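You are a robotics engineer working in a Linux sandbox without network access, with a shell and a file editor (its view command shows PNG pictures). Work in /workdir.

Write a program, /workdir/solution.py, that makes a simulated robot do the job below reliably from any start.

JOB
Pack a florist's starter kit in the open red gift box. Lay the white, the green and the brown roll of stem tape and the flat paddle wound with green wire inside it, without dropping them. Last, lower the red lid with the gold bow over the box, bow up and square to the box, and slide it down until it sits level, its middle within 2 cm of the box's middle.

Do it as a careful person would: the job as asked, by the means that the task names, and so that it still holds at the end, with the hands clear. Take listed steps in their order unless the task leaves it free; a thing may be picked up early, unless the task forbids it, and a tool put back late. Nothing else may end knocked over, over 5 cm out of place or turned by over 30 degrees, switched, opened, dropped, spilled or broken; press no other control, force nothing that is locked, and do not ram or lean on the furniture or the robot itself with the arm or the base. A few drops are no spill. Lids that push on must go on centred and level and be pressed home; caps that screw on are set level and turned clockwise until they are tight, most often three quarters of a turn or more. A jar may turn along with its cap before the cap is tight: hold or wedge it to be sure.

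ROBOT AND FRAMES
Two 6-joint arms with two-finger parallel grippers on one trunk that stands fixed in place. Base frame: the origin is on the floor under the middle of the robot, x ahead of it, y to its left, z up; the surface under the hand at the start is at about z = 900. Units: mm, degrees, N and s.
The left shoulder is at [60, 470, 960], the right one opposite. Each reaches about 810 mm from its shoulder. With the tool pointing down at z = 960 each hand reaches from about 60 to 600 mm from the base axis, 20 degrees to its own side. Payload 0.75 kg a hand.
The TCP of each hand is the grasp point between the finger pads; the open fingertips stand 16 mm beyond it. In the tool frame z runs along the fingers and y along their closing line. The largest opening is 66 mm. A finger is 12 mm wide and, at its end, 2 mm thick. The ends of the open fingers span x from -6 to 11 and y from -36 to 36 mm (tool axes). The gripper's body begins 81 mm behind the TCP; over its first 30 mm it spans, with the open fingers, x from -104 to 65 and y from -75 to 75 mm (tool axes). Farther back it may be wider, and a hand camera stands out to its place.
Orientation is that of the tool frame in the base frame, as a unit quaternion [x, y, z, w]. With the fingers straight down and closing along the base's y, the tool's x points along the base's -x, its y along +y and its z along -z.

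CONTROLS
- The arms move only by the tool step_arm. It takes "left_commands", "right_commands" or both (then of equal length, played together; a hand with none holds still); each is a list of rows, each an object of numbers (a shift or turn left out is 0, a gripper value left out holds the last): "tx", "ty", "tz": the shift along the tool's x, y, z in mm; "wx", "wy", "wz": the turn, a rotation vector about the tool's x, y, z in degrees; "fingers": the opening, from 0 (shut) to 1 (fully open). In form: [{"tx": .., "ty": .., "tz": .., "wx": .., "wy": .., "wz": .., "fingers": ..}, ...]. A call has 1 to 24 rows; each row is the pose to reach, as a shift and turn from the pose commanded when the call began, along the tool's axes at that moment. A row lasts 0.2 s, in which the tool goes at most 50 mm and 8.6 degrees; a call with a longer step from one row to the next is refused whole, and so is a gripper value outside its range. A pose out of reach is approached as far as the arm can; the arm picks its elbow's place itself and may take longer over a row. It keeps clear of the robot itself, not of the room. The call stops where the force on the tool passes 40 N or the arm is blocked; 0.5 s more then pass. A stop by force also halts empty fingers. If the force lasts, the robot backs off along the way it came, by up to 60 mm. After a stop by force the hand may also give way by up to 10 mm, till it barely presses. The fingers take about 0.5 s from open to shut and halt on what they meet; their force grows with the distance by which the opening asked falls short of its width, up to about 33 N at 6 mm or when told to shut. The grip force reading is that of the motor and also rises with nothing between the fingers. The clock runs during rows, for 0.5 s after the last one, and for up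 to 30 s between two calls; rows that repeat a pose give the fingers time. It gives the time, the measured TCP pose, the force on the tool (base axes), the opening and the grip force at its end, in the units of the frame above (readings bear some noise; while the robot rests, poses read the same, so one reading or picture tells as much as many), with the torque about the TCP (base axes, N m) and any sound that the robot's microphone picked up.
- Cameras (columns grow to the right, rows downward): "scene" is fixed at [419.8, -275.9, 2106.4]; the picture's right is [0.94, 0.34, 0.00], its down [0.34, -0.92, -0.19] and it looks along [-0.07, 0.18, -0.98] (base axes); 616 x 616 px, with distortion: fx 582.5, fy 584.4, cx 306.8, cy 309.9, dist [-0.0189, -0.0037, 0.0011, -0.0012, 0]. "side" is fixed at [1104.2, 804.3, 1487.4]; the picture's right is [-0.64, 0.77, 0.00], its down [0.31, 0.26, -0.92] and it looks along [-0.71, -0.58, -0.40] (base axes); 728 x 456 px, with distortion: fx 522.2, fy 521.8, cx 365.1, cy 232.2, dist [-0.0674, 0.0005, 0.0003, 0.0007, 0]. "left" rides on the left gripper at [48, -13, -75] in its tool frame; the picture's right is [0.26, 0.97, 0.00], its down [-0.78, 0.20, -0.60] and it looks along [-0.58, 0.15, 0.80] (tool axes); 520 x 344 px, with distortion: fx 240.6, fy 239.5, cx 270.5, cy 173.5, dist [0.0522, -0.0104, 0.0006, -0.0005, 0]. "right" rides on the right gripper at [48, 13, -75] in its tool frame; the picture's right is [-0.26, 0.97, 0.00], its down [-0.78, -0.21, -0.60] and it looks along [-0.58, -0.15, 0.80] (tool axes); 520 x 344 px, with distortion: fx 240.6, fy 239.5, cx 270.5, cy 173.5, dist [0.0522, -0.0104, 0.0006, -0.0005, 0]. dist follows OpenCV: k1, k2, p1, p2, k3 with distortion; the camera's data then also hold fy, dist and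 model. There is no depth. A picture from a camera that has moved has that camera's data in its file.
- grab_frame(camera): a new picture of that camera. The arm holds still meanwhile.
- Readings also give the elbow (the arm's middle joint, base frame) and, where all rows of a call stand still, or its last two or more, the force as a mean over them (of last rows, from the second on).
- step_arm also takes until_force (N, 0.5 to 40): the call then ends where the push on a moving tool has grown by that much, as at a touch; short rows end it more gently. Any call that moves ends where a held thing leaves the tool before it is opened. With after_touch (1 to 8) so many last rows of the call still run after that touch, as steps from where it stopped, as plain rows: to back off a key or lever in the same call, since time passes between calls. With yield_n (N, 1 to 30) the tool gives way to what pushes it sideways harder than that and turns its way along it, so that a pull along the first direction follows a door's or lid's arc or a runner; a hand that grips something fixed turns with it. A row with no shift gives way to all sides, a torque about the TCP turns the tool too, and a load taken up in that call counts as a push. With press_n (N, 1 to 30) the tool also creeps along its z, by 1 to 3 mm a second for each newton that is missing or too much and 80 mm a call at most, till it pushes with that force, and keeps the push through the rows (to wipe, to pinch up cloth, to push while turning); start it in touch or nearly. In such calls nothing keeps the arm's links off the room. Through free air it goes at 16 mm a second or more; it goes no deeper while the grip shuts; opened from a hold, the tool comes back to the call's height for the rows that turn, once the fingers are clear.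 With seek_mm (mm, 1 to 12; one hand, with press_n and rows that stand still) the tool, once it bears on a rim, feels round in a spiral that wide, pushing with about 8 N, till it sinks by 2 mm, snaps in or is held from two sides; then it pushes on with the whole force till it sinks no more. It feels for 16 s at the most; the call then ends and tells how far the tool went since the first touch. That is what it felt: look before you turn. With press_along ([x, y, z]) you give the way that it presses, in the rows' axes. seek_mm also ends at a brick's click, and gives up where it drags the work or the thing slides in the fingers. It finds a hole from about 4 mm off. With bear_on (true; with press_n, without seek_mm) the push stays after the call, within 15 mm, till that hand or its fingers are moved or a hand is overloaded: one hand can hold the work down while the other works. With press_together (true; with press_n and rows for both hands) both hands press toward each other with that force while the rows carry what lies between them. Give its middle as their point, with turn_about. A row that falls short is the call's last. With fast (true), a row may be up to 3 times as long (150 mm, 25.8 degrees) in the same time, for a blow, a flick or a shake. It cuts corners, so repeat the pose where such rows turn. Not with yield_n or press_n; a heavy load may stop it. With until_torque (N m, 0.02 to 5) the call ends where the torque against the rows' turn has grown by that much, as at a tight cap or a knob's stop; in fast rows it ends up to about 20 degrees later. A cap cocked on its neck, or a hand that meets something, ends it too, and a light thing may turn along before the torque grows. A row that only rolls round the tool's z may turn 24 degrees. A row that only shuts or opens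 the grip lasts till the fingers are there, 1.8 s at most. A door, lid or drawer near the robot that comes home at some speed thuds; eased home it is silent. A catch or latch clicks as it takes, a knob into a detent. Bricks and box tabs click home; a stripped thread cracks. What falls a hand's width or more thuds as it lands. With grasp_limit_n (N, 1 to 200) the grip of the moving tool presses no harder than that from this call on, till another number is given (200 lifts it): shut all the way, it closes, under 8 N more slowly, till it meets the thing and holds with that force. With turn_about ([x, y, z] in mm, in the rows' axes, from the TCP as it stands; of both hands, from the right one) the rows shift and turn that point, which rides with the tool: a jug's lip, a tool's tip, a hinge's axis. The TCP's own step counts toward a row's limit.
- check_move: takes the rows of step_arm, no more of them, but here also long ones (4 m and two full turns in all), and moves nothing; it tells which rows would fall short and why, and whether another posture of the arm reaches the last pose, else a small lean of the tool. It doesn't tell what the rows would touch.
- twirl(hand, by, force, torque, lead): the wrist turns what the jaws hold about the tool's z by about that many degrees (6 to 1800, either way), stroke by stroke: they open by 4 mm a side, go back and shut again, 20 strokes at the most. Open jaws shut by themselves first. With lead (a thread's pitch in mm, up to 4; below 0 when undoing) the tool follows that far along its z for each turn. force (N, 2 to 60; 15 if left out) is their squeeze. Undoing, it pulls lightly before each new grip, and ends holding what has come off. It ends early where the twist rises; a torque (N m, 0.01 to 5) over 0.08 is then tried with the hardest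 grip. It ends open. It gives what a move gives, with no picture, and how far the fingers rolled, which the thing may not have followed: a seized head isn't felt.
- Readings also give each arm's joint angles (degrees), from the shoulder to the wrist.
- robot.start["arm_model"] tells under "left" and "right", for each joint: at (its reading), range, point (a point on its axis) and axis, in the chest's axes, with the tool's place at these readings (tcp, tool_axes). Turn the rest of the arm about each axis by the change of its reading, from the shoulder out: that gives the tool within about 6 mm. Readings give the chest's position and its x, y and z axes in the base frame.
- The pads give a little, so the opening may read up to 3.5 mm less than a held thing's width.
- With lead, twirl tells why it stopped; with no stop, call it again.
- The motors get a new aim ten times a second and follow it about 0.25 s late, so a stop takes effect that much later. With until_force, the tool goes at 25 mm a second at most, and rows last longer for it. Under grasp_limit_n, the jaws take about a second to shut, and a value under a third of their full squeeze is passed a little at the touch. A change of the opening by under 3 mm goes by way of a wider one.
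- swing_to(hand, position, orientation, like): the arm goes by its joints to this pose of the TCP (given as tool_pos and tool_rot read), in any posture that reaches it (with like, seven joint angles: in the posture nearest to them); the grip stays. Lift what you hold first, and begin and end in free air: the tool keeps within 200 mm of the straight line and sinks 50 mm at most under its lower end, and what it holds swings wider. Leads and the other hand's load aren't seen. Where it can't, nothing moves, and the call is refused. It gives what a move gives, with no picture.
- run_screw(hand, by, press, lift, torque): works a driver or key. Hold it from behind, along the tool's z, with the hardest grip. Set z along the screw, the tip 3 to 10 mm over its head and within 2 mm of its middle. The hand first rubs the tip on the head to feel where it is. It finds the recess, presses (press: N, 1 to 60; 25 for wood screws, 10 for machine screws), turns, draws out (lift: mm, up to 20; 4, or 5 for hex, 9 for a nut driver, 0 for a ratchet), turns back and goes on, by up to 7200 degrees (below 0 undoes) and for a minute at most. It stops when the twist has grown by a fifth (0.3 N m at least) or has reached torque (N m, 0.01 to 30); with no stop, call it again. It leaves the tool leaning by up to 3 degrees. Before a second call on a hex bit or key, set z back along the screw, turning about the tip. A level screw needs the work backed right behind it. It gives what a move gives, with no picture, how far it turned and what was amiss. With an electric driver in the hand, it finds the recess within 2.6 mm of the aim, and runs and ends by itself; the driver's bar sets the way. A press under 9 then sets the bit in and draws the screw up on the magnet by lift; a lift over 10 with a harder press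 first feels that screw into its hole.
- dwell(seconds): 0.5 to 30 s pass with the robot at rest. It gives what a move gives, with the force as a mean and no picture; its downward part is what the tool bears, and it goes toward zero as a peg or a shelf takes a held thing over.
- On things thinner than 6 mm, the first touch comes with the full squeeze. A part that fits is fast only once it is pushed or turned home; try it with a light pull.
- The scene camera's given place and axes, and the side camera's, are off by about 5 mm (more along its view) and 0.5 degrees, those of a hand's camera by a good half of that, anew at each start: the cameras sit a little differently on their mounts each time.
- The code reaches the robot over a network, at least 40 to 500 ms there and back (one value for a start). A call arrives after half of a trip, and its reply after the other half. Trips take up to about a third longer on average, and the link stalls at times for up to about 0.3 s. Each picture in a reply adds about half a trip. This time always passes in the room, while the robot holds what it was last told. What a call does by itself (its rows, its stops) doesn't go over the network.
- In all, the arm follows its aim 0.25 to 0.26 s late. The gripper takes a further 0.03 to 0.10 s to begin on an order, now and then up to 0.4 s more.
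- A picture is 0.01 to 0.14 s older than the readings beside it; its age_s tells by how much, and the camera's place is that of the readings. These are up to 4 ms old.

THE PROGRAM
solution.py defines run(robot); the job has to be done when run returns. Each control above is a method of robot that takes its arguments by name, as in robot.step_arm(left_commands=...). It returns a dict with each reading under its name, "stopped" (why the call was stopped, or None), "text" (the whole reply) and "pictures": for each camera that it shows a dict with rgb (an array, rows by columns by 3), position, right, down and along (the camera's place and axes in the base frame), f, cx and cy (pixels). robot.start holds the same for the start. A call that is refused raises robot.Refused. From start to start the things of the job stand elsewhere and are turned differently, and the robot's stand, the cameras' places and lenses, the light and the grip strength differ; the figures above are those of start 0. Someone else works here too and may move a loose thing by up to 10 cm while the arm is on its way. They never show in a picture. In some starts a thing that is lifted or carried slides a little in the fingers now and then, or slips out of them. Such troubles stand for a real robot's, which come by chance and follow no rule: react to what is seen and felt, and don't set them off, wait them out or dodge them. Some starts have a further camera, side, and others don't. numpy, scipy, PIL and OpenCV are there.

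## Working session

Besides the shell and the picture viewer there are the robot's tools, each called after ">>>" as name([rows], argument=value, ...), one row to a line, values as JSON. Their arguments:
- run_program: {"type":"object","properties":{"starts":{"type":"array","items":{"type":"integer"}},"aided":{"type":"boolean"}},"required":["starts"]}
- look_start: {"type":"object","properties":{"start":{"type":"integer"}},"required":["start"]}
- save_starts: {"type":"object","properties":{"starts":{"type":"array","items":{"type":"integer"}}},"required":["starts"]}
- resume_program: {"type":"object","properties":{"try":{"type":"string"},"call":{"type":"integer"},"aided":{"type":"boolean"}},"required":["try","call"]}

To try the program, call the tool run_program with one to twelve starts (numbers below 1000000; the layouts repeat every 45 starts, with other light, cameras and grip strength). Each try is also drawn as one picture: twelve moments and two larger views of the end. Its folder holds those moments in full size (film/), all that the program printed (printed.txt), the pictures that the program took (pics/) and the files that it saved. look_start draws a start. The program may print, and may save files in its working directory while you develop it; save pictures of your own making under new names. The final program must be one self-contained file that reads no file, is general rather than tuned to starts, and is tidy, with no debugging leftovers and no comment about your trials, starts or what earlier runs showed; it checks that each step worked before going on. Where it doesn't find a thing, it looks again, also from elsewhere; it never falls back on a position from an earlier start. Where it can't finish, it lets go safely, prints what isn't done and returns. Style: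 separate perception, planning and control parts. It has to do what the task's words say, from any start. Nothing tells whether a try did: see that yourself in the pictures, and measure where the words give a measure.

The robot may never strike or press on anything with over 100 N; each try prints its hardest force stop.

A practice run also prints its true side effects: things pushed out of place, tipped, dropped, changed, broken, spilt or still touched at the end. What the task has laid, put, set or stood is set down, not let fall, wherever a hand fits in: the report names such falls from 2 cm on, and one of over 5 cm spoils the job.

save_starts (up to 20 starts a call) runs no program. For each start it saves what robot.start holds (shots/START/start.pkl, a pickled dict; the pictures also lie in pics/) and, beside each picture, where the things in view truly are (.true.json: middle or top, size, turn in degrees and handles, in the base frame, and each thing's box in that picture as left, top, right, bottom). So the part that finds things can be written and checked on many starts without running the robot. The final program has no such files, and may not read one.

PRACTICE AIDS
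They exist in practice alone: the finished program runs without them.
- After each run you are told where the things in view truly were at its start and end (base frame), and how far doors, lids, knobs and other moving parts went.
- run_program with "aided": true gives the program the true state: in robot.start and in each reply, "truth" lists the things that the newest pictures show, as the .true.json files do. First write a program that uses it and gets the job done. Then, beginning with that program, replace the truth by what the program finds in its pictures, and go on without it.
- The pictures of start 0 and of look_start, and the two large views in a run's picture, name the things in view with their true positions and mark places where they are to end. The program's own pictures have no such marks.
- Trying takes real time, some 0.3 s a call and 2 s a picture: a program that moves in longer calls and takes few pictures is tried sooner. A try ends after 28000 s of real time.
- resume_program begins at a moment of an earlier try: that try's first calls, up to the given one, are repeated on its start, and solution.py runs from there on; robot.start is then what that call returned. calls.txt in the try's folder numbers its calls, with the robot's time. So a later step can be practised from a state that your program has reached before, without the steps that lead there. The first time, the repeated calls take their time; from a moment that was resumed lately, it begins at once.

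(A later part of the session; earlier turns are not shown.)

```bash
cd /workdir; cat src/0_head.py src/1_geometry.py src/2_shapes.py src/3_kinematics.py
```

```text
"""Packs three rolls of stem tape and a paddle of wire in the red gift box and puts the lid on.

Perception fits the outlines of simple shapes to the pictures. Planning picks the arm, the grip and
the place for each thing. Control moves the arms. The job checks each step and recovers from setbacks.
"""

import itertools
from collections import Counter
from contextlib import suppress
from dataclasses import dataclass

import cv2
import numpy as np
from scipy.linalg import block_diag
from scipy.spatial import ConvexHull
from scipy.spatial.transform import Rotation

# ======================================================================================
# Geometry (mm and degrees, in the robot's base frame unless told otherwise)
# ======================================================================================

UP = np.array([0.0, 0.0, 1.0])


def turn(vector):
    """Rotation matrix of a rotation vector in degrees."""
    return cv2.Rodrigues(np.radians(np.asarray(vector, float)))[0]


def turn_vector(matrix):
    return Rotation.from_matrix(matrix).as_rotvec(degrees=True)


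def wrap(angle, period=360.0):
    return (angle + period / 2) % period - period / 2


def heading(vectors):
    return np.degrees(np.arctan2(vectors[..., 1], vectors[..., 0]))


def direction(angles):
    """Level unit vectors with these headings."""
    angles = np.radians(angles)
    return np.stack([np.cos(angles), np.sin(angles), 0 * angles], axis=-1)


def length(vector):
    return float(np.linalg.norm(vector))


def unit(vectors):
    return vectors / np.maximum(np.linalg.norm(vectors, axis=-1, keepdims=True), 1e-9)


def doubt(shift, angle):
    """The covariance of a pose from the spreads of its shift and turn (one number or three each)."""
    return np.diag(np.maximum(np.r_[np.ones(3) * shift, np.ones(3) * angle], 1e-3) ** 2)


class Pose:
    """A rigid placement: origin p and axes R (as columns). It may also hold an array of them."""

    def __init__(self, p=(0, 0, 0), R=np.eye(3)):
        self.p = np.asarray(p, float)
        self.R = np.asarray(R, float)

    @staticmethod
    def level(x, y, z, yaw=0.0):
        return Pose((x, y, z), turn((0, 0, yaw)))

    @staticmethod
    def array(poses):
        return Pose([pose.p for pose in poses], [pose.R for pose in poses])

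    def __getitem__(self, index):
        return Pose(self.p[index], self.R[index])

    def __matmul__(self, other):
        return Pose(self.p + (self.R @ other.p[..., None])[..., 0], self.R @ other.R)

    def inverse(self):
        return Pose(-self.R.T @ self.p, self.R.T)

    def apply(self, points):
        turned = np.asarray(points, float) @ np.swapaxes(self.R, -1, -2)
        return turned + (self.p if self.p.ndim == 1 else self.p[..., None, :])

    def local(self, points):
        return (np.asarray(points, float) - self.p) @ self.R

    def shifted(self, shift):
        return Pose(self.p + shift, self.R)

    def nudged(self, step):
        """Shifted by step[:3] and turned about its own origin by step[3:], in outer axes."""
        return Pose(self.p + step[:3], turn(step[3:]) @ self.R)

    def step_to(self, other):
        return np.r_[other.p - self.p, turn_vector(other.R @ self.R.T)]

    def way_to(self, other, pace, turning=5.0):
        """Poses on the straight way to another, no more than pace and turning apart."""
        step = self.step_to(other)
        count = int(max(length(step[:3]) / pace, length(step[3:]) / turning)) + 1
        return [self.nudged(step * (k + 1) / count) for k in range(count)]

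    @property
    def yaw(self):
        return heading(self.R[..., 0])

    @property
    def tilt(self):
        return float(np.degrees(np.arccos(np.clip(self.R[2, 2], -1, 1))))


class Solid:
    """A convex piece of one material."""

    def __init__(self, corners, material):
        self.corners = np.asarray(corners, float)
        self.material = material
        hull = ConvexHull(self.corners)
        self.planes = np.unique(hull.equations.round(6), axis=0)
        self.facets = hull.equations
        self.sides = np.array([(i, j) for i, row in enumerate(hull.neighbors) for j in row if i < j])
        self.edges = self.corners[[np.intersect1d(*hull.simplices[pair]) for pair in self.sides]]

    def outline(self, eye):
        """The edges that bound it as seen from eye."""
        facing = self.facets[:, :3] @ eye + self.facets[:, 3] > 0
        return self.edges[facing[self.sides[:, 0]] != facing[self.sides[:, 1]]]

    def entry(self, eye, rays):
        """How far along each ray from eye it begins (inf where the ray misses)."""
        height = self.planes[:, :3] @ eye + self.planes[:, 3]
        rate = rays @ self.planes[:, :3].T
        rate[np.abs(rate) < 1e-9] = 1e-9
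        reach = -height / rate
        near = np.where(rate < 0, reach, -np.inf).max(axis=1)
        far = np.where(rate > 0, reach, np.inf).min(axis=1)
        return np.where((near < far) & (near > 0), near, np.inf)

    def gap(self, points):
        """Roughly how far the points are outside it (below zero: inside)."""
        return (points @ self.planes[:, :3].T + self.planes[:, 3]).max(axis=-1)


def dotted(corners, spacing):
    """Points along the closed line through the corners."""
    return np.concatenate([np.linspace(a, b, int(length(b - a) / spacing) + 1, endpoint=False)
                           for a, b in zip(corners, np.roll(corners, -1, axis=0))])


def block(xs, ys, zs, material, rounding=0.0):
    corners = np.array(list(itertools.product(xs, ys, zs)), float)
    if rounding:
        outward = np.sign(corners - corners.mean(axis=0))
        ways = unit(np.array(list(itertools.product((0, 1), repeat=3))[1:], float))
        corners = np.concatenate([corners + rounding * outward * (way - 1) for way in ways])
    return Solid(corners, material)


def disc(radius, zs, material, sides=24):
    angles = np.arange(sides) * 2 * np.pi / sides
    radius = radius / np.sqrt(np.cos(np.pi / sides))
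    return Solid([(radius * np.cos(a), radius * np.sin(a), z) for a in angles for z in zs], material)


def both(half):
    return (-half, half)


class Frame:
    """A pose that may ride on another frame and may carry solids."""

    def __init__(self, pose, parent=None, solids=()):
        self.pose, self.parent, self.solids = pose, parent, solids

    @property
    def world(self):
        return self.parent.world @ self.pose if self.parent else self.pose

    def rides_on(self, other):
        return self is other or (self.parent is not None and self.parent.rides_on(other))

    def attach(self, parent):
        """Ride on another frame (None: on none) from now on, without moving."""
        world = self.world
        self.parent, self.pose = parent, parent.world.inverse() @ world if parent else world

    def corners(self):
        return self.world.apply(np.concatenate([solid.corners for solid in self.solids]))

    def gap(self, points, above=-np.inf, most=15.0):
        """How far the points are from those of its solids that stand higher than above, up to most."""
        pose, corners = self.world, self.corners()
        gaps = np.full(points.shape[:-1], most)
        near = np.all((points > corners.min(axis=0) - most) & (points < corners.max(axis=0) + most), axis=-1)
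        local = pose.local(points[near])
        for solid in self.solids:
            if pose.apply(solid.corners)[:, 2].max() > above:
                gaps[near] = np.minimum(gaps[near], solid.gap(local))
        return gaps


# ======================================================================================
# Shapes of the things and of the hand. A thing's origin is the middle of its foot.
# ======================================================================================

TABLE_Z = 900.0
ROLL_RADIUS, ROLL_HEIGHT, CORE_RADIUS = 33.0, 13.0, 12.6
PADDLE_HEIGHT, PADDLE_WIDTH = 18.3, 49.0
BOX_HALF, BOX_INNER_HALF, BOX_HEIGHT, BOX_FLOOR = 80.1, 77.5, 72.1, 3.5
LID_HALF, LID_HEIGHT, LID_DEPTH, KNOT_HEIGHT, BOW_SKEW = 84.35, 30.8, 26.0, 52.5, 8.0
FINGER_REACH, FULL_OPENING = 16.0, 66.0

COLOURS = {
    "table": (172, 138, 104), "red": (186, 70, 60), "gold": (206, 168, 85),
    "lining": (184, 169, 153), "white": (230, 218, 200), "green": (92, 116, 71),
    "brown": (116, 88, 66), "core": (176, 146, 110), "hole": (64, 49, 35),
    "wire": (49, 90, 43), "wood": (192, 156, 105), "finger": (60, 58, 58),
}


def roll_shape(colour):
    return [disc(ROLL_RADIUS, (0, ROLL_HEIGHT), colour),
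            disc(CORE_RADIUS + 2, (ROLL_HEIGHT, ROLL_HEIGHT + 0.05), "core", 16),
            disc(CORE_RADIUS, (ROLL_HEIGHT, ROLL_HEIGHT + 0.1), "hole", 16)]


def paddle_shape():
    return [block(both(41.8), both(PADDLE_WIDTH / 2), (0, PADDLE_HEIGHT), "wire", rounding=5.7),
            block((41.8, 59.8), both(20), (8, 11), "wood"),
            block((-59.8, -41.8), both(20), (8, 11), "wood")]


def box_shape():
    solids = [block(both(BOX_INNER_HALF), both(BOX_INNER_HALF), (0, BOX_FLOOR), "lining")]
    for inner, outer, material in ((BOX_HALF - 0.6, BOX_HALF, "red"),
                                   (BOX_INNER_HALF, BOX_HALF - 0.6, "lining")):
        for side in (-1, 1):
            across = (side * inner, side * outer)
            solids.append(block(across, both(outer), (0, BOX_HEIGHT), material))
            solids.append(block(both(outer), across, (0, BOX_HEIGHT), material))
    return solids


def lid_shape():
    """The ribbon runs along y, the loops of the bow nearly along x."""
    top, skin = LID_HEIGHT, 0.4
    solids = [block(both(LID_HALF), both(LID_HALF), (0, top), "red", rounding=2.9),
              block(both(9), both(LID_HALF + skin), (top, top + skin), "gold"),
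              block(both(8), both(9), (top, KNOT_HEIGHT), "gold", rounding=4.5)]
    angles = np.arange(12) * np.pi / 6
    for side in (-1, 1):
        solids.append(block(both(9), (side * LID_HALF, side * (LID_HALF + skin)), (0, top), "gold"))
        loop = [(side * (23.3 + 23 * np.cos(a)), y, top + 10.5 + 10.1 * np.sin(a) + 2.3 * np.cos(a))
                for a in angles for y in both(9)]
        solids.append(Solid(Pose.level(0, 0, 0, BOW_SKEW).apply(loop), "gold"))
    return solids


def finger_shape(side):
    """In the tool's axes, with the pad at y = 0."""
    blade = [(x, y, FINGER_REACH) for x in (-1.8, 8.3) for y in (-0.1, 0.3)]
    blade += [(x, y, -40) for x, y in ((19.7, 24), (17.7, 4), (-20.8, 4.8), (-15, 24))]
    root = [(x, y, z) for x, z in ((19, -32), (24, -40), (24, -52), (19, -66), (-22, -40), (-30, -66))
            for y in (3, 29)]
    return [Solid(np.array(corners) * (1, side, 1), material)
            for corners, material in ((blade, "finger"), (root, "arm"))]


def gripper_shape():
    """The rail, the block ahead of it, the camera's stalk and the wrist, in the tool's axes."""
    return [block((-22, 34), both(77), (-111, -80), "arm"),
            block((-104, 0), both(25), (-130, -80), "arm"),
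            block((0, 65), both(30), (-115, -76), "arm"),
            block((-30, 50), both(32), (-215, -111), "arm")]


def link_shape(reach):
    return [block((-70, 40), both(36), (-35, reach + 30), "arm")]


# ======================================================================================
# Kinematics: six joints (waist, shoulder, elbow, forearm roll, wrist bend, tool roll)
# ======================================================================================

class Linkage:
    """One arm's joints. With all angles zero it points straight up, the tool's axes as the base's."""

    AXES = np.eye(3)[[2, 1, 1, 2, 1, 2]]

    def __init__(self, start, side):
        model = start["arm_model"][side]
        points = np.array(model["point"]) + start["chest position"]
        self.shoulder = points[1]
        self.upper, self.fore = length(points[3] - points[1]), length(points[5] - points[3])
        self.hand = length(np.array(model["tcp"]) - model["point"][5])

    def chain(self, joints):
        """The pose of the tool, and a point and the direction of each joint's axis."""
        pose, points, axes = Pose(self.shoulder), [], []
        for angle, axis, link in zip(joints, self.AXES, (0, self.upper, self.fore, 0, self.hand, 0)):
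            points.append(pose.p)
            axes.append(pose.R @ axis)
            pose = pose @ Pose(R=turn(angle * axis)) @ Pose((0, 0, link))
        return pose, np.array(points), np.array(axes)

    def wrist(self, tool):
        return tool.p - self.hand * tool.R[..., 2] - self.shoulder

    def stretch(self, tool):
        """Distance from the shoulder to the wrist."""
        return np.linalg.norm(self.wrist(tool), axis=-1)

    def joints(self, tool):
        """Joint angles with the elbow up and the wrist bent downward."""
        wrist, span = self.wrist(tool), self.stretch(tool)
        cosine = (span ** 2 - self.upper ** 2 - self.fore ** 2) / (2 * self.upper * self.fore)
        elbow = np.arccos(np.clip(cosine, -1, 1))
        shoulder = (np.arccos(wrist[..., 2] / span)
                    - np.arctan2(self.fore * np.sin(elbow), self.upper + self.fore * np.cos(elbow)))
        waist, pitch = heading(wrist), np.asarray(shoulder + elbow)[..., None]
        along, across = direction(waist) * np.sin(pitch) + UP * np.cos(pitch), direction(waist + 90)
        m = np.stack([np.cross(across, along), across, along], axis=-2) @ tool.R
        bend = np.degrees(np.arccos(np.clip(m[..., 2, 2], -1, 1)))
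        return np.stack([waist, np.degrees(shoulder), np.degrees(elbow),
                         heading(m[..., 2]), bend, heading(m[..., 2, :] * (-1, 1, 1))], axis=-1)


class Calibration:
    """Learns from the hand's pictures how the true hand differs from the readings.

    Its values are the joints' offsets, their sag, a tool offset and a base offset."""

    SPREADS = np.r_[1.2, 1.5, 1.5, 2, 2, 3, 0.8, 0.8, 0.4, 1, 1, 1, 0.3, 0.3, 0.3, 6, 6, 4, 0.4, 0.4, 0.4]
    SCATTER = doubt(0.8, 0.25)

    def __init__(self, linkage):
        self.linkage = linkage
        self.values = np.zeros(len(self.SPREADS))
        self.covariance = np.diag(self.SPREADS ** 2)

    def slopes(self, reading):
        _, points, axes = self.linkage.chain(self.linkage.joints(reading))
        joints = np.vstack([np.radians(np.cross(axes, reading.p - points)).T, axes.T])
        levers = ((reading.p - points) * np.cross(UP, axes)).sum(axis=1)
        sag = joints[:, [1, 2, 4]] * levers[[1, 2, 4]] / (500, 500, 200)
        return np.c_[joints, sag, block_diag(reading.R, reading.R), np.eye(6)]

    def true(self, reading):
        return reading.nudged(self.slopes(reading) @ self.values)

    def reading_for(self, pose):
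        reading = pose
        for _ in range(3):
            reading = reading.nudged(self.true(reading).step_to(pose))
        return reading

    def doubt(self, reading):
        slopes = self.slopes(reading)
        return slopes @ self.covariance @ slopes.T + self.SCATTER

    def learn(self, reading, seen, doubt_left):
        before = self.doubt(reading)
        gain = self.covariance @ self.slopes(reading).T @ np.linalg.inv(before)
        self.values = self.values + gain @ self.true(reading).step_to(seen)
        self.covariance = self.covariance - gain @ (before - doubt_left) @ gain.T


class ArmModel:
    """Where an arm, its hand, fingers and camera truly are, as far as that is known."""

    def __init__(self, start, side):
        self.side = side
        self.linkage = Linkage(start, side)
        self.calibration = Calibration(self.linkage)
        self.hand = Frame(Pose(), solids=gripper_shape())
        self.fingers = [Frame(Pose(), self.hand, finger_shape(sign)) for sign in (-1, 1)]
        self.links = [Frame(Pose(), solids=link_shape(r)) for r in (self.linkage.upper, self.linkage.fore)]
        self.camera, self.camera_doubt = None, doubt(3, 0.3)
        self.correction = Pose()
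        self.read(start)

    def read(self, reply):
        value = {key[len(self.side) + 1:]: reply[key] for key in reply if key.startswith(self.side + "_")}
        self.reading = Pose(value["tool_pos"], Rotation.from_quat(value["tool_rot"]).as_matrix())
        self.joint_readings = list(value["joint angles"])
        self.opening, self.force = value["gripper_width"], np.array(value["force"])
        self.joints = self.linkage.joints(self.reading)
        self.hand.pose = self.calibration.true(self.reading) @ self.correction
        for sign, finger in zip((-1, 1), self.fingers):
            finger.pose = Pose((0, sign * self.opening / 2, 0))
        points = self.linkage.chain(self.joints)[1]
        for link, point, pitch in zip(self.links, points[1:], np.cumsum(self.joints[1:3])):
            link.pose = Pose(point, turn(self.joints[0] * UP) @ turn((0, pitch, 0)))

    def learn(self, doubt_left):
        """Takes the hand's pose, as just fitted to a picture, for the true one."""
        self.calibration.learn(self.reading, self.hand.pose, doubt_left)
        self.correction = self.calibration.true(self.reading).inverse() @ self.hand.pose

    def reading_for(self, pose):
        return self.calibration.reading_for(pose @ self.correction.inverse())

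    def stretch(self, pose):
        return self.linkage.stretch(self.reading_for(pose))

    def outward(self, point):
        return heading(point - self.linkage.shoulder)
```

```bash
cd /workdir; cat src/4_perception.py src/5_locate.py
```

```text
# ======================================================================================
# Perception: the outlines of the shapes are fitted to colour steps in the pictures
# ======================================================================================

def tone(rgb):
    """Colour as log ratios and (less trusted) log brightness: steps in it hardly depend on light."""
    r, g, b = np.moveaxis(np.log(np.asarray(rgb, np.float32) + 12), -1, 0)
    return np.stack([0.2 * (r + g + b), r - g, g - b], axis=-1)


MATERIALS = list(COLOURS) + ["arm"]
TONES = tone(list(COLOURS.values()) + [COLOURS["finger"]])


class Picture:
    """One picture and its camera, a frame with axes right, down and along."""

    def __init__(self, data, camera=None):
        self.rgb = np.asarray(data["rgb"], np.float32)
        self.tone = tone(cv2.GaussianBlur(self.rgb, (0, 0), 0.6))
        self.size = np.array(self.rgb.shape[1::-1])
        self.focal = np.array([data["f"], data.get("fy", data["f"])], float)
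        self.centre = np.array([data["cx"], data["cy"]], float)
        self.dist = np.asarray(data.get("dist", np.zeros(5)), float)
        self.camera = camera or Frame(self.given_pose(data))

    @staticmethod
    def given_pose(data):
        u, _, v = np.linalg.svd(np.array([data["right"], data["down"], data["along"]], float).T)
        return Pose(data["position"], u @ v)

    def project(self, points):
        """Pixels of points; those far outside the view get a pixel outside the picture."""
        q = self.camera.world.local(points)
        x, y = np.moveaxis(q[..., :2] / np.maximum(q[..., 2:], 1e-3), -1, 0)
        r2 = np.minimum(x * x + y * y, 3.0)
        k1, k2, p1, p2, k3 = self.dist
        gain = 1 + r2 * (k1 + r2 * (k2 + r2 * k3))
        bent = np.stack([x * gain + 2 * p1 * x * y + p2 * (r2 + 2 * x * x),
                         y * gain + 2 * p2 * x * y + p1 * (r2 + 2 * y * y)], axis=-1)
        return np.where((r2 < 3.0)[..., None], bent * self.focal + self.centre, -1e4)

    def rays(self, pixels):
        flat = (np.asarray(pixels, float).reshape(-1, 1, 2) - self.centre) / self.focal
        flat = cv2.undistortPoints(flat, np.eye(3), self.dist)[:, 0]
        return unit(np.c_[flat, np.ones(len(flat))]) @ self.camera.world.R.T

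    def on_level(self, pixels, z):
        eye, rays = self.camera.world.p, self.rays(pixels)
        return eye + rays * ((z - eye[2]) / rays[:, 2])[:, None]

    def holds(self, pixels, margin=3):
        return np.all((pixels >= margin) & (pixels <= self.size - 1 - margin), axis=-1)


def lookup(image, pixels):
    pixels = np.ascontiguousarray(pixels, np.float32)
    return cv2.remap(image, pixels, None, cv2.INTER_LINEAR, borderMode=cv2.BORDER_REPLICATE)


def cast(eye, rays, bodies):
    """Distance, material and body (-1: the table) that each ray meets first."""
    depth = np.full(len(rays), np.inf)
    material, owner = np.zeros(len(rays), int), np.full(len(rays), -1)
    for index, body in enumerate(bodies):
        pose = body.world
        local_eye, local_rays = pose.local(eye), rays @ pose.R
        for solid in body.solids:
            entry = solid.entry(local_eye, local_rays)
            nearer = entry < depth
            depth[nearer], owner[nearer] = entry[nearer], index
            material[nearer] = MATERIALS.index(solid.material)
    return depth, material, owner


class Outline:
    """Points on the visible edges of the tracked bodies, and the colour step due at each."""

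    SPACING, FAINT, ANY_EDGE = 3.0, 0.07, 0.45

    def __init__(self, picture, tracked, bodies):
        self.picture = picture
        eye = picture.camera.world.p
        parts = [self.edge_points(body, eye) for body in tracked]
        points, tangents = (np.concatenate([part[i] for part in parts]) for i in (0, 1))
        owner = np.concatenate([np.full(len(part[0]), i) for i, part in enumerate(parts)])
        pixels = picture.project(points)
        keep = picture.holds(pixels, 5)
        points, tangents, owner, pixels = points[keep], tangents[keep], owner[keep], pixels[keep]
        along = unit(picture.project(points + 0.1 * tangents) - pixels)
        normals = along[:, ::-1] * (1, -1)
        keep, steps = self.visible_steps(points, pixels, normals, tracked, bodies)
        self.points, self.owner, self.pixels = points[keep], owner[keep], pixels[keep]
        self.normals, self.steps = normals[keep], steps[keep]

    def edge_points(self, body, eye):
        pose = body.world
        edges = pose.apply(np.concatenate([solid.outline(pose.local(eye)) for solid in body.solids]))
        spans = edges[:, 1] - edges[:, 0]
        sights = edges.mean(axis=1) - eye
        seen = np.linalg.norm(np.cross(spans, sights), axis=1) / (sights ** 2).sum(axis=1)
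        counts = np.minimum(np.round(seen * self.picture.focal[0] / self.SPACING), 80).astype(int)
        edge = np.repeat(np.arange(len(edges)), counts)
        share = (np.arange(len(edge)) - (np.cumsum(counts) - counts)[edge] + 0.5) / counts[edge]
        return edges[edge, 0] + spans[edge] * share[:, None], unit(spans[edge])

    def visible_steps(self, points, pixels, normals, tracked, bodies):
        count, eye = len(points), self.picture.camera.world.p
        if not count:
            return np.zeros(0, bool), np.zeros((0, 3))
        probes = np.concatenate([pixels + shift * normals for shift in (0, -1.5, 1.5, -5, 5)])
        depth, material, owner = (a.reshape(5, count) for a in cast(eye, self.picture.rays(probes), bodies))
        distance = np.linalg.norm(points - eye, axis=1)
        steps = TONES[material[2]] - TONES[material[1]]
        foreign = np.array([body not in tracked for body in bodies] + [False])[owner]
        masked = (material == MATERIALS.index("arm")) | (foreign & (material == MATERIALS.index("finger")))
        hidden = (depth[0] < distance - 3) | (masked & (depth < distance + 40)).any(axis=0)
        hidden |= (np.maximum(depth[1], depth[2]) < distance - 3)
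        return ~hidden & (np.linalg.norm(steps, axis=1) > 0.1), steps

    def likeness(self, found):
        """How well found colour steps (points by tries by 3) agree with those due, from 0 to 1."""
        due = np.linalg.norm(self.steps, axis=1)[:, None]
        part = np.maximum(np.einsum("ntc,nc->nt", found, self.steps) / due, 0)
        agreement = part ** 2 / ((found ** 2).sum(axis=2) + 1e-4)
        return agreement * np.tanh(part / (0.3 * due + 0.06))

    def search(self, reach):
        """Offset along each normal to the best edge within reach, and its likeness.

        Glare and shade change colours, so a clear edge of another colour also counts in part."""
        offsets = np.arange(-reach - 3.5, reach + 3.6, 0.5)
        lines = self.pixels[:, None] + offsets[:, None] * self.normals[:, None]
        sideways = self.normals[:, None, ::-1] * (1, -1)
        tones, rgb = (np.array([lookup(image, lines + k * sideways) for k in (-1.5, 0, 1.5)])
                      for image in (self.picture.tone, self.picture.rgb))
        steps, rgb = (tones[:, :, 6:] - tones[:, :, :-6]).mean(axis=0), rgb.mean(axis=0)
        across, along = ((step ** 2).sum(axis=2) for step in (steps, (tones[2] - tones[0])[:, 3:-3]))
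        any_edge = (across - 2 * along) / (across + 2 * along + self.FAINT ** 2)
        likeness = np.maximum(self.likeness(steps), self.ANY_EDGE * any_edge)[:, 4:-4]
        contrast = np.linalg.norm(rgb[:, 4:] - rgb[:, :-4], axis=2)[:, 4:-4]
        before, at, after = contrast[:, :-2], contrast[:, 1:-1], contrast[:, 2:]
        offsets = offsets[7:-7]
        merit = likeness * ((at >= before) & (at >= after)) * (1 - 0.4 * (offsets / reach) ** 2)
        best = np.arange(len(merit)), merit.argmax(axis=1)
        fine = 0.25 * (after - before)[best] / np.maximum((2 * at - before - after)[best], 1e-3)
        return offsets[best[1]] + np.clip(fine, -0.25, 0.25), likeness[best] * (merit[best] > 0)

    def best_shifts(self, reach, count=3):
        """The few shifts of the whole outline within reach that suit the picture best."""
        grid = np.arange(-reach, reach + 0.1, 2.0)
        shifts = np.stack(np.meshgrid(grid, grid), axis=-1).reshape(-1, 2)
        smooth = cv2.GaussianBlur(self.picture.tone, (0, 0), 1.2)
        spots = (self.pixels[:, None] + shifts).astype(np.float32)
        across = 3 * self.normals[:, None].astype(np.float32)
        score = self.likeness(lookup(smooth, spots + across) - lookup(smooth, spots - across)).mean(axis=0)
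        peaks = score == cv2.dilate(score.reshape(len(grid), -1), np.ones((5, 5))).ravel()
        return shifts[np.argsort(-score * peaks)[:count]]

    def slopes(self, tracked, frames):
        """How far each point moves along its normal for a small step of each frame."""
        gradient = np.stack([((self.picture.project(self.points + 0.1 * axis) - self.pixels)
                              * self.normals).sum(axis=1) / 0.1 for axis in np.eye(3)], axis=1)
        columns = []
        for frame in frames:
            rides = np.array([body.rides_on(frame) for body in tracked], float)[self.owner]
            sign = rides - self.picture.camera.rides_on(frame)
            axes = frame.parent.world.R if frame.parent else np.eye(3)
            moment = np.radians(np.cross(self.points - frame.world.p, gradient))
            columns.append(sign[:, None] * np.c_[gradient @ axes, moment @ axes])
        return np.hstack(columns)


@dataclass
class Fit:
    """Poses for some frames and the doubt left in them, with each body's matched and due edge points."""
    poses: dict
    doubt: dict
    matched: dict
    due: dict
    cost: float

    def share(self, *bodies):
        bodies = bodies or self.due
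        return sum(self.matched[b] for b in bodies) / max(sum(self.due[b] for b in bodies), 1)

    @property
    def merit(self):
        return self.share() - 0.004 * self.cost

    def adopt(self):
        for frame, pose in self.poses.items():
            frame.pose = pose


class Fitter:
    """Finds poses for some frames in which the tracked bodies' outlines suit the pictures."""

    NOISE = 1.5

    def __init__(self, pictures, tracked, bodies, doubts):
        self.pictures, self.tracked, self.bodies = pictures, list(tracked), list(bodies)
        self.frames = list(doubts)
        self.priors = [frame.pose for frame in self.frames]
        self.stiffness = np.linalg.inv(block_diag(*doubts.values()))

    def offset(self):
        return np.concatenate([prior.step_to(f.pose) for prior, f in zip(self.priors, self.frames)])

    def outlines(self):
        found = (Outline(picture, self.tracked, self.bodies) for picture in self.pictures)
        return [outline for outline in found if len(outline.points)]

    def solve(self, slopes, offsets, weights, scale):
        """Moves the frames by one robust least-squares step."""
        step, offset = np.zeros(slopes.shape[1]), self.offset()
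        for width in (3 * scale, 2 * scale, scale, scale):
            robust = weights / (1 + ((offsets - slopes @ step) / width) ** 2) ** 2 / self.NOISE ** 2
            normal = slopes.T @ (slopes * robust[:, None]) + self.stiffness
            step = np.linalg.solve(normal, slopes.T @ (robust * offsets) - self.stiffness @ offset)
        for frame, part in zip(self.frames, step.reshape(-1, 6)):
            frame.pose = frame.pose.nudged(part)
        return step, normal

    def refine(self, reaches):
        """A step for each reach in pixels. The frames are then put back till the fit is adopted."""
        matched, due = np.zeros((2, len(self.tracked)))
        normal = self.stiffness
        for reach in reaches:
            outlines = self.outlines()
            if not outlines:
                break
            slopes = np.vstack([o.slopes(self.tracked, self.frames) for o in outlines])
            offsets, weights = np.hstack([o.search(reach) for o in outlines])
            step, normal = self.solve(slopes, offsets, weights, 0.5 + reach / 3)
            owner = np.concatenate([o.owner for o in outlines])
            good = (np.abs(offsets - slopes @ step) < 1.5) & (weights > 0.3)
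            matched, due = (np.bincount(owner, w, len(self.tracked)) for w in (good, None))
        left = np.linalg.inv(normal)
        fit = Fit({frame: frame.pose for frame in self.frames},
                  {frame: left[6 * i:6 * i + 6, 6 * i:6 * i + 6] for i, frame in enumerate(self.frames)},
                  dict(zip(self.tracked, matched)), dict(zip(self.tracked, due)),
                  self.offset() @ self.stiffness @ self.offset())
        for frame, prior in zip(self.frames, self.priors):
            frame.pose = prior
        return fit

    def search(self, reach, reaches, leading=()):
        """Like refine, where the leading bodies (or all) may be many pixels off in the first picture."""
        leading = list(leading) or self.tracked
        outline = Outline(self.pictures[0], leading, self.bodies)
        fits = [self.refine(reaches)]
        if len(outline.points):
            slopes = outline.slopes(leading, self.frames)
            for shift in outline.best_shifts(reach):
                self.solve(slopes, outline.normals @ shift, np.full(len(slopes), 20 / len(slopes)), reach)
                fits.append(self.refine(reaches))
        return max(fits, key=lambda fit: fit.merit)


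def edge_field(tones):
    """Strength and direction of the edges in a picture, as two maps (the angle is doubled)."""
    tones = cv2.GaussianBlur(np.float32(tones), (0, 0), 1.0)
    gx, gy = np.gradient(tones, axis=(0, 1))
    power = (gx ** 2 + gy ** 2).sum(axis=-1) + 0.02 ** 2
    return [np.nan_to_num(part.sum(axis=-1) / power) for part in (gx ** 2 - gy ** 2, 2 * gx * gy)]


def correlate(image, kernel):
    return cv2.filter2D(np.float32(image), -1, np.float32(kernel), borderType=cv2.BORDER_CONSTANT)


class TopView:
    """A picture redrawn as seen from straight above."""

    CELL = 3.0
    CORNER = np.array([160.0, -640.0])
    SHAPE = (270, 427)

    def __init__(self, picture):
        self.picture = picture
        self.cells = self.CORNER + self.CELL * np.moveaxis(np.indices(self.SHAPE), 0, -1)
        middle = self.at_height(TABLE_Z)[40:200, 85:340]
        self.cast_of_light = np.nanmedian(middle, axis=(0, 1)) - TONES[0]

    def at_height(self, z):
        pixels = self.picture.project(np.dstack([self.cells, np.full(self.SHAPE, z)]))
        return np.where(self.picture.holds(pixels, 0)[..., None], lookup(self.picture.tone, pixels), np.nan)

    def resemblance(self, tones, material):
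        width = 0.085 + 0.25 * length(TONES[material] - TONES[0])
        misfit = (tones - self.cast_of_light - TONES[material]) / (1.4, 1, 1) / width
        return np.nan_to_num(1 / (1 + (misfit ** 2).sum(axis=-1)))

    def stencil(self, solids, yaw):
        """The material in each cell of a shape seen from above."""
        half = int(max(length(c[:2]) for solid in solids for c in solid.corners) / self.CELL) + 4
        stencil = np.zeros((2 * half + 1,) * 2, np.uint8)
        for solid in sorted(solids, key=lambda solid: solid.corners[:, 2].max()):
            corners = Pose.level(0, 0, 0, yaw).apply(solid.corners)[:, 1::-1] / self.CELL + half
            cv2.fillConvexPoly(stencil, cv2.convexHull(np.int32(16 * corners)),
                               MATERIALS.index(solid.material), shift=4)
        return stencil

    def likely_poses(self, solids, yaws, count=4):
        """The poses on the table at which a shape's colours and edges suit the picture best, with scores."""
        tones = self.at_height(TABLE_Z + np.median([solid.corners[:, 2].max() for solid in solids]))
        edges, scores = edge_field(tones), []
        colours = {m: self.resemblance(tones, m) for m in {MATERIALS.index(s.material) for s in solids}}
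        for yaw in yaws:
            stencil = self.stencil(solids, yaw)
            parts = {m: (stencil == m) / np.sqrt((stencil == m).sum() + 1) for m in colours}
            colour = sum(correlate(colours[m], part) for m, part in parts.items()) / sum(parts.values()).sum()
            due = edge_field(TONES[stencil])
            edge = sum(map(correlate, edges, due)) / np.hypot(*due).sum()
            scores.append(colour * np.maximum(edge, 0))
        best = np.max(scores, axis=0)
        peaks = best * (best == cv2.dilate(best, np.ones((11, 11))))
        spots = zip(*np.unravel_index(np.argsort(-peaks, axis=None)[:count], self.SHAPE))
        turns = np.argmax(scores, axis=0)
        return [(best[spot], Pose.level(*self.cells[spot], TABLE_Z, yaws[turns[spot]])) for spot in spots]

    def bare_table(self):
        """Cells of the table's colour, also where shaded or reddened by the light from the box."""
        misfit = self.at_height(TABLE_Z) - self.cast_of_light - TONES[0]
        misfit[..., 1] -= np.clip(misfit[..., 1], 0, 0.2)
        bare = np.uint8(((misfit / (0.43, 0.085, 0.085)) ** 2).sum(axis=-1) < 1)
        return cv2.morphologyEx(cv2.medianBlur(bare, 5), cv2.MORPH_OPEN, np.ones((5, 5))) > 0

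    def hidden_by(self, bodies):
        eye, hidden = self.picture.camera.world.p, np.zeros(self.SHAPE, np.uint8)
        for body in bodies:
            sights = body.corners() - eye
            shadow = eye + sights * (TABLE_Z - eye[2]) / sights[:, 2:]
            cells = (shadow[:, :2] - self.CORNER) / self.CELL
            cv2.fillConvexPoly(hidden, cv2.convexHull(np.int32(cells[:, ::-1].round())), 1)
        return cv2.dilate(hidden, np.ones((7, 7))) > 0
```

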